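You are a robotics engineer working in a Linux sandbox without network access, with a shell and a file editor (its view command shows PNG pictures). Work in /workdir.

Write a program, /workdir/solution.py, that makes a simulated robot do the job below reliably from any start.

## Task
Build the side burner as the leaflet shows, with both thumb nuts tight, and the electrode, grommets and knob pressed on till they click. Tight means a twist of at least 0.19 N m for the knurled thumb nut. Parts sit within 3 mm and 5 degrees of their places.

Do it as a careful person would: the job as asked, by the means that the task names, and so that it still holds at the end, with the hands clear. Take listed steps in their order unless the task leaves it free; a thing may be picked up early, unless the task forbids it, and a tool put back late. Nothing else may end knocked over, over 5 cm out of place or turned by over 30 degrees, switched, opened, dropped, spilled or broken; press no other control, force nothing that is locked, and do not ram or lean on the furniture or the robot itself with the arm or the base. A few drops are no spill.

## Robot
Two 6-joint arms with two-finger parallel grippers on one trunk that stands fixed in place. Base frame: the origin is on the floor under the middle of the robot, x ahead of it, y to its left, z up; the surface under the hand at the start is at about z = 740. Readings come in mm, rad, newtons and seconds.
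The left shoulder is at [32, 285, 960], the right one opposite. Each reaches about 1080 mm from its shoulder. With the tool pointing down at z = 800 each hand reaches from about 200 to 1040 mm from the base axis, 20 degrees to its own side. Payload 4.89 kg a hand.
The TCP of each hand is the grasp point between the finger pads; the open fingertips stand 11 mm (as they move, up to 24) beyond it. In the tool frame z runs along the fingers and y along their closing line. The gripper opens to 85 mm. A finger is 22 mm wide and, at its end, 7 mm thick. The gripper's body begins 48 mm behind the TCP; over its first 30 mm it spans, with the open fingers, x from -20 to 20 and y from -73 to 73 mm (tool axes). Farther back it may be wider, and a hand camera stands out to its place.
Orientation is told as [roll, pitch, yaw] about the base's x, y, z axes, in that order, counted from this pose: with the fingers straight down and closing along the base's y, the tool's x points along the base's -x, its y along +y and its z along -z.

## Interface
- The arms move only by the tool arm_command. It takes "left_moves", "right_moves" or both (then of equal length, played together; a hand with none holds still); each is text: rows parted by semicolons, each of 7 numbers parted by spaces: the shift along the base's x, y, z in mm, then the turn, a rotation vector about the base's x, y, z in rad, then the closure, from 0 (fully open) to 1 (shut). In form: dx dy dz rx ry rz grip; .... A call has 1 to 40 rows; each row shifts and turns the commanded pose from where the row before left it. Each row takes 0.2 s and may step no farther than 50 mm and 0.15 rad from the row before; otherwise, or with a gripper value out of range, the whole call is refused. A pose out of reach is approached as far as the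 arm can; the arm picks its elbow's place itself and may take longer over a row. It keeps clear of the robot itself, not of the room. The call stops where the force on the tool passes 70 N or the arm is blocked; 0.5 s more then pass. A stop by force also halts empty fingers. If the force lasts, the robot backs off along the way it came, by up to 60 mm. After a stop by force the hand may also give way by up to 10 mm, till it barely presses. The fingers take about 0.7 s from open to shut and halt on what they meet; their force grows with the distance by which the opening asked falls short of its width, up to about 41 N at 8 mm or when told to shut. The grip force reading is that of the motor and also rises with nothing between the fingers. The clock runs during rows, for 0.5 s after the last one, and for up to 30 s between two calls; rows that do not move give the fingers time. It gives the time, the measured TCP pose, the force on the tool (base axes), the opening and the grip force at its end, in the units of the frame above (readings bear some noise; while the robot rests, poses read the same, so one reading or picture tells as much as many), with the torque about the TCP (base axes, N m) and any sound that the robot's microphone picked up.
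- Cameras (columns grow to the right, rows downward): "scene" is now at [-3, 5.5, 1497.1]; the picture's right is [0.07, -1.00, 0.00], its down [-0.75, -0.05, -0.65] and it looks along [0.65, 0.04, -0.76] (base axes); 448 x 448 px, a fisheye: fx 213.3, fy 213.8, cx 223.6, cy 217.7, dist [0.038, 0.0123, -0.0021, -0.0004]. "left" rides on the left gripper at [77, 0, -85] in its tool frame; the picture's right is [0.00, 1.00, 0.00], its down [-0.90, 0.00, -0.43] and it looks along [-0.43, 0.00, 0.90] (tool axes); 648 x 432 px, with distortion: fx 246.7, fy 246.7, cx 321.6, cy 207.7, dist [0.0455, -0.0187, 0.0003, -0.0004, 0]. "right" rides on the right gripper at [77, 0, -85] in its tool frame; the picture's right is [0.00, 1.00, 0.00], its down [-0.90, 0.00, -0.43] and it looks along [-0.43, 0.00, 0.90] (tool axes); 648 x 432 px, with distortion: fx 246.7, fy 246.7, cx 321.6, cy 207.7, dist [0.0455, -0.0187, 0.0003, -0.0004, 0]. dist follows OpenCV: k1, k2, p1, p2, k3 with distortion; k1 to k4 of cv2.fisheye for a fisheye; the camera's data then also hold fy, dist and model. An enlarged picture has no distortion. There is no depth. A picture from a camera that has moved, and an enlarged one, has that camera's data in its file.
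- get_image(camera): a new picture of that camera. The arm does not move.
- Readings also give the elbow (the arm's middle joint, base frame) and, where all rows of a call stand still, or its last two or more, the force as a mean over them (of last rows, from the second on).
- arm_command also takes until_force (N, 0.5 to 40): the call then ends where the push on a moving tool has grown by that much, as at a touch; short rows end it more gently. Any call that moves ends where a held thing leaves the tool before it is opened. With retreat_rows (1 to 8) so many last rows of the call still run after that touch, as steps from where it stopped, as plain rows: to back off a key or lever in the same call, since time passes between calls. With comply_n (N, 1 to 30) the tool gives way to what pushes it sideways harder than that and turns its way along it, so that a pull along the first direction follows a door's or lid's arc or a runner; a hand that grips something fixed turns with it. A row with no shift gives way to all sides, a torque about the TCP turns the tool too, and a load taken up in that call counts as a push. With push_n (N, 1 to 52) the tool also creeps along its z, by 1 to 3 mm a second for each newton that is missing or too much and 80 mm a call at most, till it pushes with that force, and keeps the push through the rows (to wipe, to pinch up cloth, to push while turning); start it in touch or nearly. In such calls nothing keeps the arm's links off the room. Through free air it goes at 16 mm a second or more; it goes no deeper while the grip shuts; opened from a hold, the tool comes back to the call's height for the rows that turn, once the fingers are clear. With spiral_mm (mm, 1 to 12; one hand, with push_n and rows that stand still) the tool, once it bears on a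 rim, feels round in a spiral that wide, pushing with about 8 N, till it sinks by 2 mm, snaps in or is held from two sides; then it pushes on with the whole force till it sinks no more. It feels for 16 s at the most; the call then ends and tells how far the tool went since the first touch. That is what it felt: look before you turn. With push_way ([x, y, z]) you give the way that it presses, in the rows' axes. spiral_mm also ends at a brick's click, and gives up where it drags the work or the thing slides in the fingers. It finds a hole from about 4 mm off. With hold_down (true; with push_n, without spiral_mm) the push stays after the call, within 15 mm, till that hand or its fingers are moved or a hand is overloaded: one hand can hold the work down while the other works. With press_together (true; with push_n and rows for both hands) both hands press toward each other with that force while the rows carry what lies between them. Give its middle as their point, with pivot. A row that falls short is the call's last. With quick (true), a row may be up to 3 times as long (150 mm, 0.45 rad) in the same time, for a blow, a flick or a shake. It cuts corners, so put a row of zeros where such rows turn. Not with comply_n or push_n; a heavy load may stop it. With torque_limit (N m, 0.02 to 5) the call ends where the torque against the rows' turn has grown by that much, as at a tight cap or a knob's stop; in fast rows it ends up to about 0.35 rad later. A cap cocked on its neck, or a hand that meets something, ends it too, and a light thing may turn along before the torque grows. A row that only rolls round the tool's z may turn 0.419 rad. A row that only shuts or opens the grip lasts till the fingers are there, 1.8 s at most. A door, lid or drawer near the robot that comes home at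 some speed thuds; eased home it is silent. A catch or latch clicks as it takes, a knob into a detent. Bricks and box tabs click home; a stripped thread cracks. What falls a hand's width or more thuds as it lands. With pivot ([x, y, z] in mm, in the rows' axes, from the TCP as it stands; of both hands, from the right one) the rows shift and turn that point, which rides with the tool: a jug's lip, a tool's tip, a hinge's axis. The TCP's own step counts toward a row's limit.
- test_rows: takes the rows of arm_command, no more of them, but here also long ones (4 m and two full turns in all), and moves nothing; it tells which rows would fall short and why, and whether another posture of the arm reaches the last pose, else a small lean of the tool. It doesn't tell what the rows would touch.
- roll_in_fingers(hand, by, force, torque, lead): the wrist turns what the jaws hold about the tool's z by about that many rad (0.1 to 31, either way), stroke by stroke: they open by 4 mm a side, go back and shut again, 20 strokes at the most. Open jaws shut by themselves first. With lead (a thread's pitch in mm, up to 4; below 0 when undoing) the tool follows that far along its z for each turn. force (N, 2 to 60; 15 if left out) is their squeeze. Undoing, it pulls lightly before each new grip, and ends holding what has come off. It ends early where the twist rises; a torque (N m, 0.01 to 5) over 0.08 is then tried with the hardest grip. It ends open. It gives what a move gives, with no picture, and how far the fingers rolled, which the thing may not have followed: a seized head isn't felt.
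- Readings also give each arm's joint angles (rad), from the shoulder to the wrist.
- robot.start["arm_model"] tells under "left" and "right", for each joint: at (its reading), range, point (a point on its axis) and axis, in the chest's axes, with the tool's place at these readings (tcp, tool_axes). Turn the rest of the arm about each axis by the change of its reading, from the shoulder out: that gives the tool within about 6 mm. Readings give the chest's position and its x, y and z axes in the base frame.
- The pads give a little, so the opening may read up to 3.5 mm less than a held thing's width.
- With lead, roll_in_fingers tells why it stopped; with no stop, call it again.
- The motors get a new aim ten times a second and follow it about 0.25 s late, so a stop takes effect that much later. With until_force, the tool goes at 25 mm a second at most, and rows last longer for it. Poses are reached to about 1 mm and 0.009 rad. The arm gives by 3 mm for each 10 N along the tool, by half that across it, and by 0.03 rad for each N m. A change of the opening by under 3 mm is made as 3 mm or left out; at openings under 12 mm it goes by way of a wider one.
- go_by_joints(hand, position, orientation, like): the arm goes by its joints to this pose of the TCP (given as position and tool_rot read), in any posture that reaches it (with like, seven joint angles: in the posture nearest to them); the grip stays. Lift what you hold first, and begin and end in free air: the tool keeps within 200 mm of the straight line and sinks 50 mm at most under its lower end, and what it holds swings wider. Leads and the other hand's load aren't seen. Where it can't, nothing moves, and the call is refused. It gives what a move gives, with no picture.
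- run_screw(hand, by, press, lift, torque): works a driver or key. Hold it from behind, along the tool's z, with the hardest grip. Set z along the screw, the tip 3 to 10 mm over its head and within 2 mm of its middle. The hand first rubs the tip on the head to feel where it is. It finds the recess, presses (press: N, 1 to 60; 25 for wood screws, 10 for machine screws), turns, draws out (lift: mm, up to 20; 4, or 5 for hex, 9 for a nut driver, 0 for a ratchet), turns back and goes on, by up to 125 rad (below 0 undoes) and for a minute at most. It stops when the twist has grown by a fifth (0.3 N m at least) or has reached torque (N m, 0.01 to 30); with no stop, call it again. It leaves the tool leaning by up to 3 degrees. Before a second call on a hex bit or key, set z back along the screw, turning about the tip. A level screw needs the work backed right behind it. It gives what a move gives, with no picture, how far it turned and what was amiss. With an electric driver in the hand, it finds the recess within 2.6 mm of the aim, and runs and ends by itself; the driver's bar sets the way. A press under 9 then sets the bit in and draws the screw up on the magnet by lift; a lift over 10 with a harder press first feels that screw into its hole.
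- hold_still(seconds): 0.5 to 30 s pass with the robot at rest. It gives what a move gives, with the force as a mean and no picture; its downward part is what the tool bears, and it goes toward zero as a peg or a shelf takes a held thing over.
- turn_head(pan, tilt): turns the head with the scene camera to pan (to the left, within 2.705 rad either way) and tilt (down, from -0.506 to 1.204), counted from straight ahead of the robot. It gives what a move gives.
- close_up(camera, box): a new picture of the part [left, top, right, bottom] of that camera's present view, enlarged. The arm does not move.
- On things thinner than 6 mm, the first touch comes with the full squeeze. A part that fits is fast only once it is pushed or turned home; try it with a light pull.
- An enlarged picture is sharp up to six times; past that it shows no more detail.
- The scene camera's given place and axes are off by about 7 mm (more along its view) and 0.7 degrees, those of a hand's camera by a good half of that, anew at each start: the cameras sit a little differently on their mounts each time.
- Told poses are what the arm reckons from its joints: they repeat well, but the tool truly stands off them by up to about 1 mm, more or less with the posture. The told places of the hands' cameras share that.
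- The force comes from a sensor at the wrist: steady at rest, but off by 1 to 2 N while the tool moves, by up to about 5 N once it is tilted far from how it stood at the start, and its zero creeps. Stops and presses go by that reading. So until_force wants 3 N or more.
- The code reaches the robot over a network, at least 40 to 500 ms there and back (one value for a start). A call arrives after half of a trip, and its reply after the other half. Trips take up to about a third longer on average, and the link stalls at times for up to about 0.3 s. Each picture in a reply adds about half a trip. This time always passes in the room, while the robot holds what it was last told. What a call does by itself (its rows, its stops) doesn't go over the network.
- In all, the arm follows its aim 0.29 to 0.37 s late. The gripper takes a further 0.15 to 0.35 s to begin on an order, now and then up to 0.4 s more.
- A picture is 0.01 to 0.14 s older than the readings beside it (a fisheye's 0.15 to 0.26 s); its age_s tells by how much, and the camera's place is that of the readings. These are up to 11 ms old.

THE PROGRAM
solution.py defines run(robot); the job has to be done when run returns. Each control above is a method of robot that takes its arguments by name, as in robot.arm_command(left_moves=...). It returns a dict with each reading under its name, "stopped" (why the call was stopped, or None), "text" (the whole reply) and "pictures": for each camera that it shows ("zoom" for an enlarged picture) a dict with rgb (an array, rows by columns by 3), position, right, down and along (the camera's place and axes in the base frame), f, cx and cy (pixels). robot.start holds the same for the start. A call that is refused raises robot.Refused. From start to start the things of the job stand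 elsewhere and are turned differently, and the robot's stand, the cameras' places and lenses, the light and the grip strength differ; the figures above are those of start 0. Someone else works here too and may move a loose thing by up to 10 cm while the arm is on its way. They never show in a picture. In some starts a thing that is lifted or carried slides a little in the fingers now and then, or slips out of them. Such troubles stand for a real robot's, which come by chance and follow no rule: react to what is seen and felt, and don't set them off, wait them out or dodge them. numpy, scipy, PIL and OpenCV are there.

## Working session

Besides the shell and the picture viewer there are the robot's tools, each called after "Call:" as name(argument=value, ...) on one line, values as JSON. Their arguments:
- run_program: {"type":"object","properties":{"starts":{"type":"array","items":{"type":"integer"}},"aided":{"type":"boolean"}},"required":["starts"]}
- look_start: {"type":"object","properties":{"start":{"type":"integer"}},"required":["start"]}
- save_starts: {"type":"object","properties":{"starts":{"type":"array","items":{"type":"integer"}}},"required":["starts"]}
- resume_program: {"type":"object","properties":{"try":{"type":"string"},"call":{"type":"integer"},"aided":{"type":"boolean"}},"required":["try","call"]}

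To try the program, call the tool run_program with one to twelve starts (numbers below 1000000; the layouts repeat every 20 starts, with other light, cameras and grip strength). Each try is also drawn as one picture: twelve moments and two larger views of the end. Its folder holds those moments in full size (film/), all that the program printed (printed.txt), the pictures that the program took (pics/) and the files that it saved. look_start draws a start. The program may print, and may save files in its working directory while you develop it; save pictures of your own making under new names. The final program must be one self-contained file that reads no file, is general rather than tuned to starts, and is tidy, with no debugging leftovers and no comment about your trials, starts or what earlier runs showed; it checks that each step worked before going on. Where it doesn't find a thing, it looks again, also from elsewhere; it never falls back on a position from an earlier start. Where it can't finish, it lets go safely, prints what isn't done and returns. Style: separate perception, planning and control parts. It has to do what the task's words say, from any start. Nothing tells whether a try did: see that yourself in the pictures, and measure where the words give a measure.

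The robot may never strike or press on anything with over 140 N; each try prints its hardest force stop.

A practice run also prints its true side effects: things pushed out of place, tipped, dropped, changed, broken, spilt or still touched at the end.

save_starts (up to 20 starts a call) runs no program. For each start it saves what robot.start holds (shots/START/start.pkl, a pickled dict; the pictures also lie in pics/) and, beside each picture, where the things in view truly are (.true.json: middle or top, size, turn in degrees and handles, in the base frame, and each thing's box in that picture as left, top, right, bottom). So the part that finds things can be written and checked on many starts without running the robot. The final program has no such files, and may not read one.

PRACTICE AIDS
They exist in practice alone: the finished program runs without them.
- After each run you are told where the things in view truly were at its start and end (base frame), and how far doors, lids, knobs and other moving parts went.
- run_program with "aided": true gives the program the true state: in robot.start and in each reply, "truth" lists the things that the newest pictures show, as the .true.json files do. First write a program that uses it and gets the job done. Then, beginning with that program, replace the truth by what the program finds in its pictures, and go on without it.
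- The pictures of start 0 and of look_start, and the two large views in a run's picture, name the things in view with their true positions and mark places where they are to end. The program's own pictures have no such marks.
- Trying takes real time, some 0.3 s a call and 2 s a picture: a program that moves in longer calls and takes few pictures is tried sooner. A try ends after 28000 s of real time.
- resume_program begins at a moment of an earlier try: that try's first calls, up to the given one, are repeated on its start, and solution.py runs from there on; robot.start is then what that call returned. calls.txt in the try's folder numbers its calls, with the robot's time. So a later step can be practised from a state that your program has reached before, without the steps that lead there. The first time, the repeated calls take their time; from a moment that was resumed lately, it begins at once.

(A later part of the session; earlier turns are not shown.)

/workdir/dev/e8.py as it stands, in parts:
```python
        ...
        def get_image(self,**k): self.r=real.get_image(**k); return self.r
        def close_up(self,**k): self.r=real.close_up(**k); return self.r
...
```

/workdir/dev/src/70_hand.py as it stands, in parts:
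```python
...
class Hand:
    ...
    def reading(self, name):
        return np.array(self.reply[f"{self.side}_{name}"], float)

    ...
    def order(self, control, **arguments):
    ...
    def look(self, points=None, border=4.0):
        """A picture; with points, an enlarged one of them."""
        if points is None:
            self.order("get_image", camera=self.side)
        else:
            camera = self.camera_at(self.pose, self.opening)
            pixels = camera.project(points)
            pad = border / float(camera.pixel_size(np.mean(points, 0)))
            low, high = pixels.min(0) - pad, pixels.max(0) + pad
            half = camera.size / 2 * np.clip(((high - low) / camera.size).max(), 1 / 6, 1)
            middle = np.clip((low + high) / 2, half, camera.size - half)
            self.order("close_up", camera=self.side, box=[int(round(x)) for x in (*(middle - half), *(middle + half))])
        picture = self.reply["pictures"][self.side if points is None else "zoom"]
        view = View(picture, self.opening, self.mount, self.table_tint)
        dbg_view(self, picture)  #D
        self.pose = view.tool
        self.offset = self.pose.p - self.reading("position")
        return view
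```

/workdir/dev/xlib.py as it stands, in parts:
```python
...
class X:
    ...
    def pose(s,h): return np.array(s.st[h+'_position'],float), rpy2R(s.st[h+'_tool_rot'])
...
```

```bash
cd /workdir/dev; cat src/50_arm.py src/60_plan.py
```

```text
# ======================================================================================
# Planning
# ======================================================================================

LEAST_CLEARANCE = 1.5
LINK_RADIUS = 70.0
LIFT = 30.0         # how far a part is lifted before it is carried off
HOVER = 22.0        # how far above its first touch a part is held for a last look
CROSSING = 290.0    # how far a hand may go over to the other one's side


class Arm:
    """One arm's kinematics, in the posture family that it starts in."""

    def __init__(self, model, chest):
        moving = [k for k, axis in enumerate(model["axis"]) if norm(axis) > 0.5]
        self.rest = np.array(model["at"])[moving]
        self.limits = np.array(model["range"])[moving]
        self.points = chest(np.array(model["point"])[moving])
        self.axes = unit(np.array(model["axis"])[moving] @ chest.R.T)
        self.tool = chest @ Pose(model["tcp"], np.array(model["tool_axes"]).T)
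        self.hub = self.points[0]
        self.side = math.copysign(1, self.hub[1])

    def forward(self, joints):
        """The tool's pose, and each joint's point and axis."""
        moved, points, axes = Pose(), [], []
        for point, axis, angle in zip(self.points, self.axes, joints - self.rest):
            points.append(moved(point))
            axes.append(moved.R @ axis)
            R = turn(axis * angle)
            moved = moved @ Pose(point - R @ point, R)
        return moved @ self.tool, np.array(points), np.array(axes)

    def joints_for(self, pose, margin=0.06):
        """The joint angles that reach the pose with some room left at every joint, or None."""
        if pose.p[1] * self.side < -CROSSING or norm(pose(UP * -242) - self.hub) > 980:
            return None
        joints = self.rest.copy()
        slew = wrap(bearing(pose.p - self.hub) - bearing(self.tool.p - self.hub))
        joints[0] += slew * self.axes[0, 2]
        joints[5] += (yaw_and_lean(pose.R)[0] - yaw_and_lean(self.tool.R)[0] - slew) * self.axes[5, 2]
        for _ in range(25):
            tool, points, axes = self.forward(joints)
            error = np.r_[(pose.p - tool.p) / 300, turn_of(pose.R @ tool.R.T)]
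            if norm(error) < 5e-4:
                joints[5] = wrap(joints[5])
                free = np.minimum(joints - self.limits[:, 0], self.limits[:, 1] - joints)
                cramped = not 0.4 < joints[4] < 2.5 or (joints[1] > 0.9 and points[3, 0] < 340 and points[3, 2] < 870)
                return joints if free.min() > margin and (margin < 0 or free[2] > 0.2 and not cramped) else None
            slopes = np.c_[np.cross(axes, tool.p - points) / 300, axes].T
            step = np.linalg.solve(slopes.T @ slopes + 1e-3 * np.eye(6), slopes.T @ error)
            joints += step * min(1, 0.5 / np.abs(step).max())
        return None

    def within_reach(self, pose):
        """The pose, drawn toward the shoulder as far as the arm needs; None if that doesn't help."""
        inward = unit((self.hub - pose.p) * (1, 1, 0))
        nearer = (pose.shifted(inward * distance) for distance in range(0, 200, 10))
        return next((near for near in nearer if self.joints_for(near) is not None), None)

    def unwound_yaw(self, pose):
        """The tool's yaw, counted on so that a steady change between two poses stays in the wrist's range."""
        yaw = yaw_and_lean(pose.R)[0]
        joints = self.joints_for(pose, -0.2)
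        if joints is None:
            return yaw
        rough = yaw_and_lean(self.tool.R)[0] + ((joints - self.rest) * self.axes[:, 2])[[0, 5]].sum()
        return rough + wrap(yaw - rough)

    def path(self, start, end, step=45.0, turn_step=0.13):
        """Poses along the straight line from start to end, easing in and out."""
        yaws = vec(self.unwound_yaw(start), self.unwound_yaw(end))
        if norm(turn_of(end.R @ start.R.T)) < 0.3 and abs(yaws[1] - yaws[0]) > 4 and norm(end.p - start.p) < 20:
            yaws[1] = yaws[0] + wrap(yaws[1] - yaws[0])
        leans = [yaw_and_lean(pose.R)[1] for pose in (start, end)]
        length = max(norm(end.p - start.p) / step, (abs(yaws[1] - yaws[0]) + norm(leans[1] - leans[0])) / turn_step)
        count = max(1, math.ceil(length))
        speeds = np.r_[0.5, np.ones(count - 1), 0.5] if count > 1 else np.ones(1)
        return [Pose(start.p + part * (end.p - start.p),
                     tool_axes(yaws[0] + part * (yaws[1] - yaws[0]), leans[0] + part * (leans[1] - leans[0])))
                for part in np.cumsum(speeds) / speeds.sum()]



class Room:
    """The things that a hand has to keep clear of, as points on their surfaces."""

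    def __init__(self, things):
        self.points = np.vstack([thing.skin for thing in things])

    def clearance(self, tool, blocks, beneath=0.8):
        """The least distance from blocks on the tool to the things. What lies wholly beneath them doesn't count."""
        least = 30.0
        for frame, group in itertools.groupby(blocks, lambda block: block.frame):
            low, high = np.array([(block.low, block.high) for block in group]).transpose(1, 0, 2)
            pose = tool @ frame
            lowest = pose.p[2] + np.minimum(low * pose.R[2], high * pose.R[2]).sum(1).min()
            if lowest < TABLE_Z + 0.8:
                return lowest - TABLE_Z - 0.8
            local = pose.local(self.points[self.points[:, 2] > lowest - beneath])
            local = local[((local > low.min(0) - least) & (local < high.max(0) + least)).all(1)][:, None]
            out = np.maximum(np.maximum(low - local, local - high), 0)
            least = math.sqrt((out * out).sum(-1).min(initial=least ** 2))
        return least

    def links_clear(self, arm, joints):
        """Whether the forearm and the wrist keep off the table and the things."""
        tool, points, _ = arm.forward(joints)
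        chain = [points[2], points[3], points[4], tool(UP * -242), tool(UP * -190)]
        balls = np.vstack([np.linspace(a, b, 5) for a, b in zip(chain, chain[1:])])
        tall = self.points[self.points[:, 2] > balls[:, 2].min() - LINK_RADIUS]
        return balls[:, 2].min() > TABLE_Z + LINK_RADIUS and cdist(tall, balls).min(initial=np.inf) > LINK_RADIUS

    def allows(self, arm, tool, blocks, clearance):
        joints = arm.joints_for(tool)
        return (joints is not None and self.clearance(tool, blocks, clearance) >= clearance
                and self.links_clear(arm, joints))

    def stance(self, arm, tool, blocks, rise):
        """The clearance of a hand that comes down by rise to this pose; 0 if the arm can't do that."""
        clearance = self.clearance(tool, blocks)
        for part in (0.3, 0.6, 1.0):
            if clearance > LEAST_CLEARANCE:
                clearance = min(clearance, self.clearance(tool.shifted(part * rise), blocks))
        if clearance > LEAST_CLEARANCE and arm.joints_for(tool.shifted(rise)) is not None:
            joints = arm.joints_for(tool)
            if joints is not None and self.links_clear(arm, joints):
                return clearance
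        return 0.0

    def route(self, arm, start, end, blocks):
        """Poses that lead from start to end over or round the things, as low as may be; None if there is no way."""
        needed = min(15.0, *(self.clearance(pose, blocks, 15) - 1 for pose in (start, end)))
        for detour, lift in itertools.product((0, 110, 220), (0, 20, 45, 75, 110, 150)):
            z = max(start.p[2], end.p[2]) + lift
            corners = [Pose((*pose.p[:2], z), pose.R) for pose in (start, end)]
            if detour:
                x = max(start.p[0], end.p[0]) - detour
                corners[1:1] = [Pose((min(pose.p[0], x), *pose.p[1:]), pose.R) for pose in corners]
            corners = [start, *(arm.within_reach(corner) for corner in corners), end]
            if None in corners:
                continue
            legs = [(a, b) for a, b in zip(corners, corners[1:]) if apart(a, b)] or [(start, end)]
            samples = [pose for a, b in legs for pose in arm.path(a, b, 12.0, 0.1)][:-1]
            if (all(self.clearance(pose, blocks, 15) >= needed for pose in samples)
                    and all(self.allows(arm, pose, blocks, 0) for pose in samples[::3])):
                return [b for _, b in legs]
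        return None


def apart(a, b, distance=0.05, angle=0.001):
    return norm(a.p - b.p) > distance or norm(turn_of(a.R @ b.R.T)) > angle


def hand_blocks(opening, closing_to=None):
    return finger_blocks(opening, closing_to) + BODY_BLOCKS


def load_blocks(kind, hold):
    """The room that a held part takes; hold is the tool's pose in the part's frame."""
    frame, solids = hold.inverse(), kind.shape.solids
    skins = [solid.skin(5.0) for solid in solids] if len(solids) < 4 else [kind.shape.skin]
    return [Block(skin.min(0), skin.max(0), frame) for skin in skins]


def camera_over(eye, axes):
    """The pose of the tool with these axes that has its camera at eye."""
    return Pose(eye - axes @ CAMERA_ON_TOOL.p, axes)


def calibration_poses(arm, pan):
    """Poses that show the pan from near and far, with the hand turned widely."""
    middle, poses = pan(EY * -20), []
    for yaw, back, side, height in ((-2.1, 50, 0, 260), (-2.1, 10, 0, 160), (0, 10, 0, 160), (0, 60, 130, 240),
                                    (0, 60, -130, 240), (2.1, 50, 0, 260), (2.1, 10, 0, 160)):
        yaw += bearing(middle - arm.hub)
        poses.append(camera_over(middle + spin(yaw) @ vec(-back, side, height), tool_axes(yaw)))
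    return poses


def survey_poses(arm, round_=0):
    """Poses that show the arm's half of the table; each round looks from other places."""
    dx, dy = ((0, 0), (-50, -130), (50, 90))[round_ % 3]
    return [camera_over(vec(x + dx, arm.side * (y + dy), TABLE_Z + 270), tool_axes(0, -EY * pitch))
            for x, y, pitch in ((400, 190, 0), (590, 190, 0), (680, 190, 0.45), (760, 450, 0.2), (590, 450, 0),
                                (400, 450, 0))]


def viewpoints(hand, thing, others, count):
    """Poses of the tool from which its camera sees the thing well, from count directions."""
    room, blocks = Room([thing, *others]), hand_blocks(FULL_OPENING)
    skin = thing.skin
    points = skin[skin[:, 2] >= thing.middle[2]]
    points = points[::max(1, len(points) // 60)]
    yaw = bearing(thing.middle - hand.arm.hub)
    height = 175 + 0.9 * thing.kind.radius
    options = []
    for back, side, lean in itertools.product((0, 0.35, 0.7, 1.0), (0, -0.35, 0.35), (0, 0.3, 0.6)):
        axes = tool_axes(yaw, heading(yaw - math.pi / 2) * lean)
        eye = thing.middle + height * (UP - back * heading(yaw) + side * heading(yaw + math.pi / 2))
        tool = camera_over(eye, axes)
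        seen = hand.camera_at(tool, FULL_OPENING).shows(points, others, 15).mean()
        options.append((seen - 0.15 * (lean + abs(back - 0.3) + 0.3 * abs(side)), eye, tool))
    chosen = {}
    for _, eye, tool in sorted(options, key=lambda option: -option[0]):
        if all(norm(eye - other) > 0.45 * height for other in chosen.values()):
            if len(chosen) < count and room.allows(hand.arm, tool, blocks, 15):
                chosen[tool] = eye
    return list(chosen)


@dataclass(eq=False)
class Goal:
    """Where to put a part: at pose or one of its turns, with the fingers above floor, coming down from rise above."""
    pose: Pose
    turns: int
    floor: float
    rise: float
    seat: Seat = None

    @classmethod
    def of_seat(cls, seat, pan):
        pose = pan @ seat.pose
        return cls(pose, seat.turns, pose.p[2] + seat.floor, seat.depth + HOVER, seat)

    def variants(self, handle):
        level = np.eye(3) if self.pose.tilt < STEEP else handle.frame.R.T
        return [self.pose @ Pose(R=spin(2 * math.pi * k / self.turns) @ level) for k in range(self.turns)]


@dataclass(eq=False)
class Transfer:
    """One hand's way to take a thing to a goal; hold is the tool's pose in the thing's frame."""
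    hand: object
    thing: Thing
    goal: Goal
    target: Pose
    hold: Pose
    width: float
    cost: float

    @property
    def opening(self):
        return opening_for(self.width)


def opening_for(width):
    return max(width + 10, 15.0)


def run_up(tool):
    """From a grasp back to where the hand waits before it."""
    return unit(UP - tool.axis) * 65


@functools.cache
def pad_choices(low, high, length, lean):
    """Places for the middle of a fingertip's end, how much of a handle the pad then covers, and of its middle line."""
    axes = tool_axes(0, EY * lean)
    tips = np.array([(x, 0, z) for x in np.arange(-15, 15.1, 0.5) for z in np.arange(low - 15, high + 15, 0.5)])
    patch = np.array([[(x, 0, z) for z in np.linspace(low, high, 16)] for x in np.linspace(-0.5, 0.5, 5) * length])
    local = (patch - tips[:, None, None]) @ axes
    covered = (np.abs(local[..., 0]) < 10.8) & (local[..., 2] < 0) & (local[..., 2] > -34)
    aside, deep = local[..., 0].mean((1, 2)), -local[..., 2].mean((1, 2))
    return tips, covered.mean((1, 2)) * (high - low) - 0.01 * deep, covered[:, 2].mean(1) * (high - low), aside


def hold_on(handle, lean, floors, offset):
    """The tool's pose in the part's frame that covers most of the handle with the fingertips above each floor.

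    floors pairs a pose of the part with a height. Also gives the length of the handle that the pads cover.
    """
    tips, cover, line, aside = pad_choices(handle.low, handle.high, max(handle.length, handle.width / 2), lean)
    axes = tool_axes(0, EY * lean)
    merit = cover - 0.15 * np.abs(aside - offset) - (abs(offset) > 0) * np.abs(aside - offset)
    for pose, floor in floors:
        frame = pose @ handle.frame
        upward = frame.R[2]
        droop = np.abs(upward @ axes)[:2] @ (11, opening_for(handle.width) / 2 + 7)
        merit = np.where(frame.p[2] + tips @ upward - droop >= floor, merit, -np.inf)
    best = int(np.argmax(merit))
    hold = handle.frame @ Pose(tips[best] - axes[:, 2] * fingertip(handle.width), axes)
    return hold, line[best] if np.isfinite(merit[best]) else 0.0


def lean_of(axes):
    return math.acos(np.clip(-axes[2, 2], -1, 1))


def grasp_options(thing, goal):
    """Ways to hold the thing both where it is and at the goal, each with its cost; the cheapest first."""
    leans = [sign * lean for lean in (0, 0.2, 0.4, 0.52, 1.05, 1.17, 1.37) for sign in (1, -1)][1:] + [math.pi / 2]
    leans += [lean - math.copysign(math.pi, lean) for lean in leans]
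    floor, options = thing.skin[:, 2].min() + 1.6, []
    steepest = 0.05 if goal.seat and goal.seat.fixing == "screw" else 1.1
    for handle in thing.kind.handles:
        target = goal.variants(handle)[0]
        for lean in leans:
            axes = handle.frame.R @ tool_axes(0, EY * lean)
            taking, putting = thing.pose.R @ axes, target.R @ axes
            if lean_of(taking) > 1.1 or lean_of(putting) > steepest or abs(taking[2, 1]) > 0.5:
                continue
            for higher, offset in ((0, 0), (0, 5), (0, -5), (BOARD_HEIGHT, 0)):
                hold, covered = hold_on(handle, lean, [(thing.pose, floor + higher), (target, goal.floor)], offset)
                if covered >= 5:
                    cost = (5 * (lean_of(taking) + lean_of(putting)) + 8 * abs(taking[2, 1]) + handle.cost
                            + 0.5 * max(0, 10 - covered) + 0.6 * abs(offset) + 0.15 * higher)
                    options.append((cost, handle, hold))
    return sorted(options, key=lambda option: option[0])


def transfers(hands, thing, goal, room):
    """The ways to take the thing to the goal in one grip that leave the hand room at both ends; the cheapest first."""
    judged, waiting = {}, []

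    def stance_cost(hand, tool, handle, rise):
        key = (hand.side, *np.round(np.r_[tool.p * 10, tool.R.ravel() * 100, rise]).astype(int))
        if key not in judged:
            clearance = room.stance(hand.arm, tool, hand_blocks(opening_for(handle.width), handle.width), rise)
            twist = abs(wrap(yaw_and_lean(tool.R)[0] - bearing(tool.p - hand.arm.hub)))
            reach = norm(tool(UP * -242) - hand.arm.hub)
            failures = sum(not apart(tool, pose, 90, 0.3) for pose in hand.failed_at)
            judged[key] = np.inf if clearance <= LEAST_CLEARANCE else (
                0.25 * max(0, 8 - clearance) ** 2 + 0.15 * twist ** 2 + reach / 400 + max(0, reach - 850) / 30
                + 8 * failures)
        return judged[key]

    for cost, handle, hold in grasp_options(thing, goal):
        waiting.sort(key=lambda way: way.cost)
        while waiting and waiting[0].cost < cost + 2:
            yield waiting.pop(0)
        grasp = thing.pose @ hold
        for hand in hands:
            so_far = cost + stance_cost(hand, grasp, handle, run_up(grasp))
            if np.isfinite(so_far) and hand.arm.joints_for(grasp.shifted(UP * LIFT)) is not None:
                ways = [Transfer(hand, thing, goal, target, hold, handle.width,
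                                 so_far + stance_cost(hand, target @ hold, handle, UP * goal.rise))
                        for target in goal.variants(handle)]
                waiting += [way for way in ways if np.isfinite(way.cost)]
    yield from sorted(waiting, key=lambda way: way.cost)


def plan_transfer(hands, thing, goal, others):
    """The best way to take the thing to the goal in one grip; None if there is none."""
    room = Room(others)
    for way in itertools.islice(transfers(hands, thing, goal, room), 12):
        start, end = (thing.pose @ way.hold).shifted(UP * LIFT), (way.target @ way.hold).shifted(UP * goal.rise)
        if room.route(way.hand.arm, start, end, hand_blocks(way.width) + load_blocks(thing.kind, way.hold)):
            return way
    return None


def free_spots(scene, thing, count=3):
    """Roomy places on the table that both hands reach, to set a part down on."""
    points = Room(scene.around(thing)).points[::3, :2]
    inner = cv2.distanceTransform(scene.table.on_table, cv2.DIST_L2, 3) * scene.table.plan.cell
    spots = np.array(list(itertools.product(np.arange(380, 760, 20.0), np.arange(-460, 461, 20.0), [TABLE_Z])))
    columns, rows = np.round(scene.table.plan.cells(spots)).astype(int).T
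    room = np.minimum(cdist(spots[:, :2], points).min(1), inner[rows, columns] + 20) - thing.kind.radius
    merit = np.minimum(room, 90) - 0.15 * np.maximum(np.abs(spots[:, 1]) - 150, 0) - 0.02 * np.abs(spots[:, 0] - 520)
    chosen = []
    for k in np.argsort(-merit):
        if room[k] > 20 and all(norm(spots[k] - spot) > 130 for spot in chosen):
            chosen.append(spots[k])
    return chosen[:count]


def plan_step(hands, thing, seat, scene):
    """The next transfer on the thing's way to its seat: straight there, or to where it can be gripped better."""
    kind, others = thing.kind, scene.around(thing)
    final = Goal.of_seat(seat, scene.pan.pose)

    def to_seat(pose):
        only_from_upright = kind is not ELECTRODE_KIND
        if only_from_upright and pose.tilt > STEEP:
            return None
        return plan_transfer(hands, Thing(kind, pose), final, others)

    def on_table(axes, spot, turns):
        return Goal(rested(kind, axes, spot, TABLE_Z), turns, TABLE_Z + 1.6, 25.0)

    def to_feet(pose):
        return plan_transfer(hands, Thing(kind, pose), on_table(np.eye(3), pose(kind.middle), 24), others)

    direct = to_seat(thing.pose)
    if direct and direct.cost < 26:
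        return replace(direct, thing=thing)
    angles = np.arange(12) * math.pi / 6
    keyed = seat.turns < 24 and thing.pose.tilt < STEEP
    standing = [(spin(angle), 1) for angle in angles] if keyed else [(np.eye(3), 24)]
    lying = [(spin(angle) @ turn(EY * math.pi / 2), 2) for angle in angles] if kind.tumbles else []
    stages = [(lying, to_seat), (standing, to_seat)] if kind is ELECTRODE_KIND else [(standing, to_seat)]
    for choices, onward in (*stages, (lying, to_feet)):
        ways = []
        for spot in free_spots(scene, thing):
            for axes, turns in choices:
                goal = on_table(axes, spot, turns)
                then = onward(goal.pose)
                first = then and plan_transfer(hands, thing, goal, others)
                if first:
                    ways.append((first.cost + then.cost, then.cost, first))
            if ways:
                _, later, first = min(ways, key=lambda way: way[0])
                return replace(direct, thing=thing) if direct and direct.cost < later + 5 else first
    return direct and replace(direct, thing=thing)
```

```bash
cd /workdir/dev; cat dbg.py build.py; cat lg
```

```text
import pickle, time as _time
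np.set_printoptions(precision=2,suppress=True,linewidth=250)
_D=dict(truth={},log=[],t=0,n=0,last=None,out=None,t0=_time.time())
def _fmt(a):
    if isinstance(a,(float,np.floating)): return f'{a:.3f}'.rstrip('0')
    if isinstance(a,np.ndarray): return '['+' '.join(f'{x:.3g}' if abs(x)<0.1 and abs(x)>=0.0005 else f'{x:.1f}' for x in a.ravel())+']'
    if isinstance(a,(tuple,list)): return '('+' '.join(map(_fmt,a))+')'
    return str(a)
def dbg(*a):
    if _D['out'] is None: _D['out']=open('dbg.txt','w')
    print(f"c{_D['n']} v{len(_D['log'])} t{_D['t']:.0f}",*map(_fmt,a),file=_D['out'],flush=True)
def dbg2(*a): pass
def _note(r):
    _D['t']=r.get('time_s',_D['t']); _D['last']=r
    if r.get('truth') is not None and r.get('pictures'): _D['truth']=r['truth']
def dbg_robot(robot):
    class Spy:
        start=robot.start; Refused=robot.Refused
        def __getattr__(self,name):
            f=getattr(robot,name)
            def call(**k):
                r=f(**k); _D['n']+=1; _note(r)
                ex=_extra(r)
                if ex and name not in ('get_image','close_up'): dbg('   ~',name[:4],*[f'{a}={b}' for a,b in k.items() if a in ('until_force','push_n','spiral_mm','by')],ex)
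                return r
            return call
    _note(robot.start)
    return Spy()
def _extra(r):
    return ' | '.join(l for l in r['text'].split('\n') if l and not l.startswith(('left_','right_','chest','head','time_s','left joints','right joints','truth'))).replace('; the commanded pose now lies on the row\'s line, as far along as the tool got','').replace('the force on the tool changed by as much as was asked','FORCE').replace('it sank and bears again, or is held from two sides','SANK').replace('tool went since the first touch','went').replace('the twist at the wrist rose to the torque asked for','TIGHT')[:300]
def _true(kind,near):
    c=[t for t in _D['truth'] if t['name'].endswith(kind.name.split()[-1])]
    return min(c,key=lambda t:norm(near-t['centre'])) if c else None
def dbg_view(h,pic):
    pic=dict(pic); pic['rgb']=cv2.imencode('.png',np.asarray(pic['rgb'])[...,:3])[1]
    if 'views' not in _D: _D['views']=open('views.pkl','wb')
    pickle.dump((h.side,pic,h.opening,h.mount.p,h.mount.R,h.table_tint,_D['truth'],_D['n']),_D['views']); _D['views'].flush(); _D['log'].append(0)
def dbg_scene(sc):
    dbg('scene',*[f"{t.kind.name.split()[-1][:4]}{_fmt(t.middle.round())}T{t.pose.tilt:.1f}s{t.score:.2f}" for t in sc.others])
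def dbg_thing(tag,h,old,new):
    if new is None:
        t=_true(old.kind,old.middle); dbg('      @',tag,old.kind.name.replace(' ','_'),*[f'{x:.5f}' for x in (*old.pose.p,*turn_of(old.pose.R))])
        return dbg(tag,old.kind.name,'NONE at',old.middle,'TRUE',t and (t['centre'],t['tilt']))
    t=_true(new.kind,new.middle)
    dbg(tag,h.side[0],new.kind.name,new.middle,'moved',new.middle-old.middle,'tilt',round(math.degrees(new.pose.tilt),1),'yaw',round(math.degrees(new.pose.yaw),1),'s',new.score,*(('TRUE',vec(*t['centre'])-new.middle,t['tilt'],t['yaw'],t['foot_top_z']) if t else ()))
    dbg('      @',tag,new.kind.name.replace(' ','_'),*[f'{x:.5f}' for x in (*new.pose.p,*turn_of(new.pose.R))])
def dbg_hand(tag,h,ref):
    dbg(tag,h.side[0],'d',h.measured.p-ref.p,'r',turn_of(h.measured.R@ref.R.T),'F',h.reading('ft_force'),'w',h.opening,'g',h.reading('grasp_force'))
def dbg_transfer(t):
    g=t.thing.pose@t.hold; p=t.target@t.hold
    dbg('== transfer',t.thing.kind.name,t.hand.side,'cost',t.cost,'grasp',g.p,yaw_and_lean(g.R),'put',p.p,yaw_and_lean(p.R),'seat' if t.goal.seat else 'table')
def dbg_end(): dbg('end real',_time.time()-_D['t0'])
_KINDS={k.name:k for k in (*PART_KINDS,PAN_KIND,BOARD_KIND,LEAFLET_KIND)}
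_SEATS=[s for st in STEPS for s in st]
_RES=None
def dbg_checkpoint(b):
    sc=b.scene; P=lambda p:(p.p,p.R)
    st=dict(n=_D['n'],hands=[dict(mount=P(h.mount),tint=h.table_tint,pose=P(h.pose),offset=h.offset,asked=h.asked_opening,parked=h.parked) for h in b.hands],
        pan=P(sc.pan.pose),others=[(t.kind.name,P(t.pose),t.score) for t in sc.others],filled=[_SEATS.index(s) for s in sc.filled],on_table=sc.table.on_table,start=_D.get('start'))
    pickle.dump(st,open(f"state_{_D['n']}.pkl",'wb')); dbg('checkpoint')
def _scene_of(st):
    sc=Scene(Pose(*st['pan'])); sc.others=[Thing(_KINDS[n],Pose(*p),s) for n,p,s in st['others']]; sc.filled=[_SEATS[i] for i in st['filled']]
    sc.table=TableMap.__new__(TableMap); sc.table.on_table=st['on_table']; sc.table.plan=Plan((280,-760),(1160,760),TABLE_Z+12,3.0)
    return sc
def dbg_builder(robot):
    if _RES is None:
        _D['start']={k:v for k,v in robot.start.items() if k!='pictures'}; _D['start']['pictures']={s:robot.start['pictures'][s] for s in('left','right')}
        return Builder(dbg_robot(robot))
    st=pickle.load(open(_RES,'rb')); now=robot.start; spy=dbg_robot(robot); spy.start=_D['start']=st['start']; _D['n']=st['n']
    b=Builder(spy); b.scene=_scene_of(st); b.prepare=lambda:None
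    for h,d in zip(b.hands,st['hands']):
        h.mount,h.table_tint,h.pose,h.offset,h.asked_opening,h.parked=Pose(*d['mount']),d['tint'],Pose(*d['pose']),d['offset'],d['asked'],d['parked']; h.reply=now
    return b
_NOISE=0.0
_rng=np.random.default_rng(1)
def dbg_disturb(home):
    if not _NOISE: return home
    d=heading(_rng.uniform(0,6.3))*_NOISE; dbg('disturb',d); return home.shifted(d)
import glob,sys,re
def source(extra=(),debug=True):
    s=''.join(open(f).read() for f in sorted(glob.glob('/workdir/dev/src/*.py')))
    if not debug: return '\n'.join(l.replace('  #F','') for l in s.split('\n') if not l.rstrip().endswith('#D'))
    s='\n'.join(l for l in s.split('\n') if not l.endswith('#F'))
    s+='\n'+open('/workdir/dev/dbg.py').read()
    for f in extra: s+='\n'+(f"_RES={glob.glob(f)[0]!r}" if f.endswith('.pkl') else open(f).read())
    return s
if __name__=='__main__':
    a=sys.argv[1:]
    open('/workdir/solution.py','w').write(source([x for x in a if x!='final'],'final' not in a).rstrip('\n')+'\n')
#!/bin/bash
grep -v '   @\|checkpoint\|get_image\|close_up' /workdir/runs/$1*/dbg.txt | cut -c1-${W:-220}
```

```bash
cd /workdir/dev; ls ../runs | tail -30; ls ../runs/015_start7 | head -30; ls ../runs/015_start7/pics | head -8; ls ../runs/015_start7/pics | wc -l; head -c 1500 ../runs/015_start7/calls.txt; cat src/10_shapes.py
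```

```text
013_start10
013_start12
013_start14
013_start15
013_start16
013_start2
013_start3
013_start6
013_start7
013_start8
014_start18
014_start19
015_start0
015_start16
015_start6
015_start7
016_start7
017_start16
018_start102
018_start103
018_start104
018_start105
018_start108
018_start109
018_start111
018_start113
018_start116
018_start117
018_start118
018_start119
calls.txt
dbg.txt
film
film.png
pics
printed.txt
solution.py
state_119.pkl
state_139.pkl
state_159.pkl
state_179.pkl
state_199.pkl
state_219.pkl
state_239.pkl
state_258.pkl
state_277.pkl
state_297.pkl
state_316.pkl
state_54.pkl
state_74.pkl
state_97.pkl
views.pkl
000_left.json
000_left.png
000_right.json
000_right.png
000_scene.json
000_scene.png
004_left.json
004_left.png
282
1 3.1 s arm_command
2 8.3 s arm_command
3 8.5 s get_image
4 10.2 s arm_command
5 10.3 s get_image
6 14.9 s arm_command
7 15.0 s get_image
8 17.1 s arm_command
9 17.3 s get_image
10 19.8 s arm_command
11 20.0 s get_image
12 24.5 s arm_command
13 24.7 s get_image
14 26.4 s arm_command
15 26.6 s get_image
16 31.1 s arm_command
17 31.3 s get_image
18 33.4 s arm_command
19 33.6 s get_image
20 35.5 s arm_command
21 35.7 s get_image
22 38.2 s arm_command
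23 38.4 s get_image
24 40.5 s arm_command
25 40.7 s get_image
26 42.8 s arm_command
27 43.0 s get_image
28 45.1 s arm_command
29 49.5 s arm_command
30 49.7 s get_image
31 51.4 s arm_command
32 51.6 s get_image
33 56.1 s arm_command
34 56.2 s get_image
35 58.3 s arm_command
36 58.5 s get_image
37 61.0 s arm_command
38 61.2 s get_image
39 65.7 s arm_command
40 65.9 s get_image
41 67.6 s arm_command
42 67.8 s get_image
43 74.2 s arm_command
44 74.4 s get_image
45 76.5 s arm_command
46 76.7 s get_image
47 78.6 s arm_command
48 78.8 s get_image
49 81.3 s arm_command
50 81.5 s get_image
51 83.5 s arm_command
52 83.7 s get_image
53 85.8 s arm_command
54 86.0 s get_image
55 118.5 s arm_command
56 121.7 s arm_command
57 121.9 s close_up
58 124.0 s arm_command
59 124.2 s close_up
60 128.0 s arm_command
61 128.2 s close_up
62 132.7 s arm_command
63 134.1 s arm_command
64 135.5 s arm_command
65 139.3 s arm_command
66 139.5 s close_up
67 140.1 s get_image
68 140.4 s close_up
69 141.5 s arm_command
70 141.7 s get_image
71 145.8 s arm_command
72 1
# ======================================================================================
# Shapes
# ======================================================================================

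class Block:
    """A box from low to high in a frame of its own."""

    def __init__(self, low, high, frame=Pose()):
        self.low, self.high = np.minimum(low, high).astype(float), np.maximum(low, high).astype(float)
        self.frame = frame

    def corners(self):
        return self.frame(list(itertools.product(*zip(self.low, self.high))))

    def edges(self, eye, pitch):
        points, tangents = [], []
        for k in range(3):
            i, j = (k + 1) % 3, (k + 2) % 3
            count = int((self.high[k] - self.low[k]) / pitch)
            for a, b in itertools.product((self.low[i], self.high[i]), (self.low[j], self.high[j])):
                line = np.zeros((count, 3))
                line[:, i], line[:, j] = a, b
                line[:, k] = np.linspace(self.low[k], self.high[k], count + 2)[1:-1]
                points.append(line)
                tangents.append(np.tile(self.frame.R[:, k], (count, 1)))
        return self.frame(np.vstack(points)), np.vstack(tangents)

    def hides(self, points, eye, margin=-0.15):
        start = self.frame.local(points)
        way = self.frame.local(eye) - start
        way = np.where(np.abs(way) < 1e-9, 1e-9, way)
        a, b = (self.low - margin - start) / way, (self.high + margin - start) / way
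        enter, leave = np.minimum(a, b).max(-1), np.maximum(a, b).min(-1)
        return (enter < leave) & (leave > 0) & (enter < 1)

    def distance(self, points):
        local = self.frame.local(points)
        out = np.maximum(self.low - local, local - self.high)
        return np.linalg.norm(np.maximum(out, 0), axis=-1) + np.minimum(out.max(-1), 0)

    def skin(self, pitch):
        axes = [np.linspace(a, b, int(math.ceil((b - a) / pitch)) + 1) for a, b in zip(self.low, self.high)]
        grid = np.stack(np.meshgrid(*axes, indexing="ij"), -1).reshape(-1, 3)
        return self.frame(grid[((grid == self.low) | (grid == self.high)).any(1)])


class Lathe:
    """A turned solid about a vertical axis: (radius, height) corners of its outside and of its bore."""

    def __init__(self, outside, bore=(), at=(0, 0, 0)):
        self.outside, self.bore = np.array(outside, float), np.array(bore, float).reshape(-1, 2)
        self.at = np.array(at, float)

    def _circles(self, corners, pitch):
        points, tangents = [], []
        for radius, height in corners:
            angle = np.linspace(0, 2 * math.pi, max(10, int(2 * math.pi * radius / pitch)), endpoint=False)
            cos, sin = np.cos(angle), np.sin(angle)
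            points.append(np.c_[radius * cos, radius * sin, 0 * cos + height])
            tangents.append(np.c_[-sin, cos, 0 * cos])
        return points, tangents

    def edges(self, eye, pitch):
        points, tangents = self._circles(np.vstack([self.outside, self.bore]), pitch)
        eye = eye - self.at
        for (r0, z0), (r1, z1) in zip(self.outside, self.outside[1:]):
            if z1 - z0 < 2:
                continue
            cosine = (r0 + (r1 - r0) * (eye[2] - z0) / (z1 - z0)) / max(norm(eye[:2]), 1e-6)
            if abs(cosine) < 1:
                part = np.linspace(0, 1, int((z1 - z0) / pitch) + 3)[1:-1, None]
                for side in (-1, 1):
                    out = heading(bearing(eye) + side * math.acos(cosine))
                    low, high = out * r0 + UP * z0, out * r1 + UP * z1
                    points.append(low + part * (high - low))
                    tangents.append(np.tile(unit(high - low), (len(part), 1)))
        return np.vstack(points) + self.at, np.vstack(tangents)

    def hides(self, points, eye):
        radius, low, high = self.outside[:, 0].max(), self.outside[0, 1], self.outside[-1, 1]
        start, way = points - self.at, unit(eye - points)
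        nearest = -np.sum((start - UP * (low + high) / 2) * way, -1)
        span = math.hypot(radius, (high - low) / 2)
        along = np.maximum(nearest[:, None] + np.linspace(-span, span, 40), 0.3)
        along = np.c_[along, np.tile([0.6, 1.2], (len(points), 1))]
        probe = start[:, None] + along[..., None] * way[:, None]
        r, z = np.hypot(probe[..., 0], probe[..., 1]), probe[..., 2]
        solid = (z > low + 0.1) & (z < high - 0.1) & (r < np.interp(z, *self.outside.T[::-1]) - 0.12)
        if len(self.bore):
            solid &= r > np.interp(z, *self.bore.T[::-1], left=-1) + 0.12
        return solid.any(1)

    def skin(self, pitch):
        outline = np.vstack([[0, self.outside[0, 1]], self.outside, [0, self.outside[-1, 1]]])
        rings = [np.linspace(a, b, int(norm(b - a) / pitch) + 1, endpoint=False)
                 for a, b in zip(outline, outline[1:])]
        return np.vstack(self._circles(np.vstack(rings), pitch)[0]) + self.at


class Mark:
    """An outline on a surface, such as a hole's rim: seen, but hiding nothing."""

    def __init__(self, corners, closed=True):
        self.corners = np.array([*corners, corners[0]] if closed else corners, float)

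    @classmethod
    def circle(cls, middle, radius):
        return cls([middle + radius * heading(a) for a in np.linspace(0, 2 * math.pi, 24, endpoint=False)])

    def edges(self, eye, pitch):
        points, tangents = [], []
        for a, b in zip(self.corners, self.corners[1:]):
            count = max(1, int(norm(b - a) / pitch))
            points.append(a + (np.arange(count)[:, None] + 0.5) / count * (b - a))
            tangents.append(np.tile(unit(b - a), (count, 1)))
        return np.vstack(points), np.vstack(tangents)


class Shape:
    """Solids and marks in a thing's frame, whose z is up when the thing stands as it is built in.

    Of a plain shape only the marks are looked for; with line_width they are bright lines rather than edges.
    """

    def __init__(self, solids, marks=(), pitch=1.0, plain=False, line_width=None):
        self.solids, self.pitch, self.line_width = list(solids), pitch, line_width
        self.drawn = list(marks) if plain else self.solids + list(marks)
        self.skin = np.vstack([solid.skin(max(2.0, pitch)) for solid in self.solids])

    def hides(self, points, eye):
        return np.any([solid.hides(points, eye) for solid in self.solids], 0)

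    def edges(self, eye):
        """Points on the edges that can be seen from eye, and the edges' directions there."""
        points, tangents = map(np.vstack, zip(*[part.edges(eye, self.pitch) for part in self.drawn]))
        seen = ~self.hides(points, eye)
        return points[seen], tangents[seen]


def rectangle(low, high, z):
    return Mark([(low[0], low[1], z), (high[0], low[1], z), (high[0], high[1], z), (low[0], high[1], z)])


# The pan's frame lies in its top, at the gas jet; y runs to the wind guards' side.
TABLE_Z, PAN_HEIGHT, BOARD_HEIGHT = 740.0, 50.0, 14.0
STUDS = [vec(-62, 0, 0), vec(62, 0, 0)]
STUD_HEIGHT, STUD_PITCH = 12.0, 1.0
ELECTRODE_HOLE = vec(0, -44, 0)
GROMMET_HOLES = [vec(-70, -70, 0), vec(70, -70, 0), vec(70, 70, 0), vec(-70, 70, 0)]
STEM = vec(75, -117, 0)
GUARD_CORNER, GUARD_LEG, GUARD_HEIGHT = vec(112, 97, 0), 101.0, 55.0
CLIPS = [Block((side * x0, y0, 0), (side * x1, y1, 12)) for side in (-1, 1)
         for x0, x1, y0, y1 in ((105, 119, 20, 40), (35, 55, 90, 104))]
PAN = Shape(
    [Block((-130, -150, -PAN_HEIGHT), (130, 110, 0)), Block((-151, -96, -32), (-130, -84, -20)), *CLIPS,
     Lathe([(4, 0), (4, 17)], at=STEM), *[Lathe([(3, 0), (3, STUD_HEIGHT)], at=stud) for stud in STUDS]],
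    [rectangle((-130, -150), (130, 110), 0), Mark.circle(STEM + UP * 1.5, 11), Mark.circle(ELECTRODE_HOLE, 4.5),
     *[Mark.circle(hole, 5.5) for hole in GROMMET_HOLES]], pitch=5.0, plain=True)
BOARD = Shape(
    [Block((-125, -55, 0), (125, 55, BOARD_HEIGHT)),
     *[Lathe([(2.5, 0), (2.5, 12)], at=(x, -28, BOARD_HEIGHT)) for x in (35, 95)]],
    [rectangle((-125, -55), (125, 55), BOARD_HEIGHT),
     *[Mark.circle(vec(x, 26, BOARD_HEIGHT), 5.5) for x in range(-100, 101, 50)]], pitch=4.0, plain=True)
LEAFLET_FACE = Pose(R=turn(EY * 0.612))
LEAFLET = Shape([Block((0, -210, 0), (3, 210, 324), LEAFLET_FACE), Block((0, -210, 0), (193, 210, 2))], pitch=10.0)

# Each part's frame has its origin in the middle of its underside (a guard's: under its corner).
BASE = Shape([Lathe([(27, 0), (27, 22)], [(20, 0), (20, 20.5), (21.5, 22)]),
              Block((24, -11, 0), (74, 11, 4)), Block((-74, -11, 0), (-24, 11, 4))],
             [Mark.circle(stud + UP * 4, 4) for stud in STUDS], pitch=2.0)
NUT = Shape([Lathe([(8, 0), (8, 4), (12.1, 4.01), (12.1, 14), (11.3, 15)], [(3.3, 0), (3.3, 15)])])
ELECTRODE = Shape([Lathe([(3, 0), (4, 1), (4, 9), (6, 9.01), (6, 31.5), (4.5, 33)]), Lathe([(1, 33), (1, 40)])])
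GROMMET = Shape([Lathe([(4, 0), (5, 1), (5, 7), (9, 7.01), (9, 19)], [(3.7, 10), (3.7, 17.5), (5.2, 19)])])
RING = Shape([Lathe([(19, 0), (19, 6), (28.6, 6.01), (28.9, 18)], [(15, 0), (15, 16.5), (16.5, 18)])], pitch=2.0)
CAP = Shape([Lathe([(14, 0), (14, 6), (29, 6.01), (29, 13), (27, 15)])], pitch=2.0)
KNOB_TOP = 26.3   # its pointer runs along -x
KNOB = Shape([Lathe([(19.3, 0), (19.9, 4), (18.2, 6), (17.1, 24), (15.1, KNOB_TOP)])], pitch=1.5)
SUPPORT = Shape(
    [solid for quarter in [Pose(R=spin(k * math.pi / 2)) for k in range(4)] for solid in (
        Lathe([(3.2, 0), (3.2, 7), (5.6, 7.01), (5.6, 52)], at=quarter(vec(70, 70, 0))),
        Block((-66, 67, 24), (66, 73, 35), quarter),
        Block((21, -2.7, 44), (100, 2.7, 55), quarter @ Pose(R=spin(math.pi / 4))))], pitch=3.0)
GUARD = Shape([Block((-0.75, -0.75, 0), (GUARD_LEG, 0.75, GUARD_HEIGHT)),
               Block((-0.75, -0.75, 0), (0.75, GUARD_LEG, GUARD_HEIGHT))],
              [Mark([(GUARD_LEG, 0, GUARD_HEIGHT), (0, 0, GUARD_HEIGHT), (0, GUARD_LEG, GUARD_HEIGHT)], False)],
              pitch=2.0, plain=True, line_width=1.5)

# The gripper, in the tool's frame.
FULL_OPENING = 85.0
CAMERA_ON_TOOL = Pose((76.7, 0, -84.5), turn(EY * -0.4446) @ spin(math.pi / 2))


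def fingertip(opening):
    """How far the fingertips stand beyond the TCP."""
    return float(np.interp(opening, [0, 10, 25, 40, 55, 70, 85], [24.2, 24.5, 24.1, 22.7, 20.2, 16.7, 11.0]))


def finger_blocks(opening, closing_to=None):
    """The fingers and their links; with closing_to, the room that they sweep as they close."""
    face, tip = opening / 2, fingertip(opening)
    pieces = [(11, face, face + 7, tip - 38, tip), (7.5, face + 7, face + 14, tip - 42, tip - 6),
              (19.5, face, face + 14, tip - 62, tip - 40), (13.5, face, face + 31, tip - 62, tip - 41),
              (20, 0, max(face + 33, 55), -78, tip - 62)]
    if closing_to is not None:
        pieces.append((11, closing_to / 2, closing_to / 2 + 7, tip - 38, fingertip(closing_to)))
    return [Block((-x, side * y0, z0), (x, side * y1, z1)) for x, y0, y1, z0, z1 in pieces for side in (-1, 1)]


BODY_BLOCKS = [Block((-39, -73, -150), (39, 73, -78)), Block((39, -30, -130), (102, 30, -72))]
```

```bash
cd /workdir/dev; grep -n "offset" ../runs/015_start7/solution.py | head -20; grep -n "class Hand" -A75 ../runs/015_start7/solution.py | sed -n 1,110p | grep -n -i "def look\|def order\|def _\|reply" ; grep -n "def look" -A22 ../runs/015_start7/solution.py; cat ../runs/015_start7/pics/004_left.json
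```

```text
624:    def _colours(self, pixels, offsets):
625:        across = pixels[:, None] + offsets[:, None] * self.normal[:, None]
631:        offsets = step * np.arange(-math.ceil(reach / step) - 1, math.ceil(reach / step) + 2)
633:            def shine(offset):
634:                return self._colours(pixels, offsets + offset) @ SHINE
639:            change = self._colours(pixels, offsets + 2 * step) - self._colours(pixels, offsets - 2 * step)
643:        best = 1 + np.argmax(peak * (change ** 0.7 * np.exp(-(offsets / reach) ** 2))[:, 1:-1], 1)
647:        self.target = pixels + (offsets[best] + fraction * step)[:, None] * self.normal
1375:def hold_on(handle, lean, floors, offset):
1382:    merit = cover - 0.15 * np.abs(aside - offset) - (abs(offset) > 0) * np.abs(aside - offset)
1410:            for higher, offset in ((0, 0), (0, 5), (0, -5), (BOARD_HEIGHT, 0)):
1411:                hold, covered = hold_on(handle, lean, [(thing.pose, floor + higher), (target, goal.floor)], offset)
1414:                            + 0.5 * max(0, 10 - covered) + 0.6 * abs(offset) + 0.15 * higher)
1533:        self.offset = self.pose.p - self.reading("position")
1547:        return Pose(self.reading("position") + self.offset, axes)
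1632:        self.offset = 0.5 * (self.offset + self.pose.p - self.reading("position"))
1944:    st=dict(n=_D['n'],hands=[dict(mount=P(h.mount),tint=h.table_tint,pose=P(h.pose),offset=h.offset,asked=h.asked_opening,parked=h.parked) for h in b.hands],
1958:        h.mount,h.table_tint,h.pose,h.offset,h.asked_opening,h.parked=Pose(*d['mount']),d['tint'],Pose(*d['pose']),d['offset'],d['asked'],d['parked']; h.reply=now
81:1524-    def __init__(self, robot, side):
83:1526-        self.robot, self.side, self.reply = robot, side, start
95:1538-        return np.array(self.reply[f"{self.side}_{name}"], float)
1616:    def look(self, points=None, border=4.0):
1617-        """A picture; with points, an enlarged one of them."""
1618-        if points is None:
1619-            picture = self.robot.get_image(camera=self.side)["pictures"][self.side]
1620-        else:
1621-            camera = self.camera_at(self.pose, self.opening)
1622-            pixels = camera.project(points)
1623-            pad = border / float(camera.pixel_size(np.mean(points, 0)))
1624-            low, high = pixels.min(0) - pad, pixels.max(0) + pad
1625-            half = camera.size / 2 * np.clip(((high - low) / camera.size).max(), 1 / 6, 1)
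1626-            middle = np.clip((low + high) / 2, half, camera.size - half)
1627-            box = [int(round(x)) for x in (*(middle - half), *(middle + half))]
1628-            picture = self.robot.close_up(camera=self.side, box=box)["pictures"]["zoom"]
1629-        view = View(picture, self.opening, self.mount, self.table_tint)
1630-        self.pose = view.tool
1631-        dbg_view(self, picture)  #D
1632-        self.offset = 0.5 * (self.offset + self.pose.p - self.reading("position"))
1633-        return view
1634-
1635-
1636-# ======================================================================================
1637-# The job
1638-# ======================================================================================
{"position": [678.8, 74.6, 1049.6], "right": [0.4547, -0.8907, -0.0006], "down": [-0.805, -0.4112, 0.4277], "along": [-0.3812, -0.1939, -0.9039], "f": 246.7, "cx": 321.6, "cy": 207.7, "fy": 246.7, "dist": [0.0455, -0.0187, 0.0003, -0.0004, 0], "model": "radial", "age_s": 0.047}
```

```bash
cd /workdir/dev; python - <<'E'
import re
p='src/70_hand.py'; s=open(p).read()
s=s.replace('''        if points is None:
            self.order("get_image", camera=self.side)
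''','''        if points is None:
            picture = self.robot.get_image(camera=self.side)["pictures"][self.side]
''')
s=s.replace('''            self.order("close_up", camera=self.side, box=[int(round(x)) for x in (*(middle - half), *(middle + half))])
        picture = self.reply["pictures"][self.side if points is None else "zoom"]
''','''            box = [int(round(x)) for x in (*(middle - half), *(middle + half))]
            picture = self.robot.close_up(camera=self.side, box=box)["pictures"]["zoom"]
''')
s=s.replace('''        self.offset = self.pose.p - self.reading("position")
        return view''','''        self.offset = (self.offset + self.pose.p - self.reading("position")) / 2
        return view''')
open(p,'w').write(s)
E
python build.py; python -m pyflakes ../solution.py 2>&1 | head
```

```text
python3.13: No module named pyflakes
```

Call:
run_program(starts=[102,113], aided=true)

```text
start 102: the program ran to its end; ended at 967 s after 352 calls; force stops 0; side effects: none; picture: runs/019_start102/film.png
truly, at the start (base frame, mm): side burner pan middle [696.0, 101.0, 773.0], turned -92.0 degrees; burner base middle [495.0, 291.0, 751.0], turned 82.0 degrees; brass flame ring middle [474.0, 152.0, 749.0], turned 27.0 degrees; burner cap middle [417.0, 473.0, 747.0], turned -31.0 degrees; pan support middle [747.0, 391.0, 767.0], turned -109.0 degrees; wind guard middle [762.0, -149.0, 767.0], turned 80.0 degrees; wind guard middle [841.0, -375.0, 767.0], turned -76.0 degrees; red grommet middle [476.0, -132.0, 749.0], turned -108.0 degrees; red grommet middle [473.0, 8.0, 749.0], turned 49.0 degrees; red grommet middle [877.0, -158.0, 749.0], turned -169.0 degrees; red grommet middle [513.0, -79.0, 749.0], turned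 99.0 degrees; white electrode middle [866.0, -264.0, 746.0], turned 152.0 degrees; small black knob middle [524.0, -333.0, 753.0], turned -66.0 degrees; knurled thumb nut middle [513.0, 66.0, 747.0], turned -12.0 degrees; knurled thumb nut middle [599.0, -372.0, 747.0], turned -128.0 degrees; small parts board middle [609.0, -211.0, 753.0], turned -90.0 degrees
truly, at the end (base frame, mm): side burner pan middle [696.0, 101.0, 773.0], turned -92.0 degrees; burner base middle [715.0, 92.0, 801.0], turned 88.0 degrees; brass flame ring middle [715.0, 90.0, 815.0], turned 28.0 degrees; burner cap middle [715.0, 90.0, 825.0], turned -38.0 degrees; pan support middle [716.0, 91.0, 822.0], turned 178.0 degrees; wind guard middle [762.0, 27.0, 817.0], turned 178.0 degrees; wind guard middle [765.0, 152.0, 817.0], turned -92.0 degrees; red grommet middle [788.0, 159.0, 793.0], turned -66.0 degrees; red grommet middle [648.0, 163.0, 793.0], turned 79.0 degrees; red grommet middle [783.0, 19.0, 793.0], turned -158.0 degrees; red grommet middle [643.0, 23.0, 793.0], turned 111.0 degrees; white electrode middle [672.0, 93.0, 801.0], turned 166.0 degrees; small black knob middle [596.0, 20.0, 806.0], turned -93.0 degrees; knurled thumb nut middle [718.0, 153.0, 801.0], turned -41.0 degrees; knurled thumb nut middle [713.0, 29.0, 801.0], turned -152.0 degrees; gas valve middle [616.0, -714.0, 793.0], turned -94.0 degrees
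The burner is built.

start 113: the program ran to its end; ended at 1323 s after 451 calls; force stops 0; side effects: none; picture: runs/019_start113/film.png
truly, at the start (base frame, mm): side burner pan middle [642.0, -108.0, 773.0], turned -2.0 degrees; burner base middle [476.0, 118.0, 751.0], turned -24.0 degrees; brass flame ring middle [574.0, 275.0, 749.0], turned 17.0 degrees; burner cap middle [868.0, 331.0, 747.0], turned -145.0 degrees; pan support middle [723.0, 134.0, 767.0], turned -100.0 degrees; wind guard middle [811.0, -332.0, 767.0], turned -86.0 degrees; wind guard middle [870.0, -501.0, 767.0], turned -163.0 degrees; red grommet middle [719.0, -270.0, 749.0], turned 86.0 degrees; red grommet middle [480.0, -328.0, 749.0], turned 178.0 degrees; red grommet middle [620.0, -618.0, 749.0], turned 97.0 degrees; red grommet middle [573.0, -384.0, 749.0], turned 1.0 degrees; white electrode middle [778.0, -612.0, 746.0], turned 71.0 degrees; small black knob middle [595.0, -549.0, 761.0], turned 159.0 degrees; knurled thumb nut middle [656.0, -522.0, 761.0], turned 108.0 degrees; knurled thumb nut middle [725.0, -333.0, 752.0], turned 159.0 degrees; small parts board middle [659.0, -411.0, 753.0], turned -90.0 degrees
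truly, at the end (base frame, mm): side burner pan middle [642.0, -108.0, 773.0], turned -2.0 degrees; burner base middle [653.0, -89.0, 801.0], turned -2.0 degrees; brass flame ring middle [652.0, -88.0, 815.0], turned -15.0 degrees; burner cap middle [652.0, -88.0, 825.0], turned 168.0 degrees; pan support middle [652.0, -89.0, 821.0], turned -92.0 degrees; wind guard middle [717.0, -44.0, 817.0], turned -93.0 degrees; wind guard middle [591.0, -39.0, 817.0], turned -2.0 degrees; red grommet middle [580.0, -156.0, 793.0], turned 6.0 degrees; red grommet middle [725.0, -21.0, 793.0], turned 140.0 degrees; red grommet middle [585.0, -16.0, 793.0], turned 155.0 degrees; red grommet middle [720.0, -161.0, 793.0], turned 49.0 degrees; white electrode middle [651.0, -133.0, 801.0], turned -121.0 degrees; small black knob middle [723.0, -208.0, 806.0], turned -2.0 degrees; knurled thumb nut middle [590.0, -86.0, 801.0], turned 124.0 degrees; knurled thumb nut middle [714.0, -91.0, 801.0], turned 164.0 degrees; small parts board middle [659.0, -411.0, 753.0], turned -90.0 degrees
Trying anew, as the burner base doesn't go in.
Trying anew, as the thumb nut isn't where it was seen.
Trying anew, as the right hand was stopped (stopped in row 4 (right hand): the held thing left the tool; the commanded pose is now the measured one).
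The burner is built.
```

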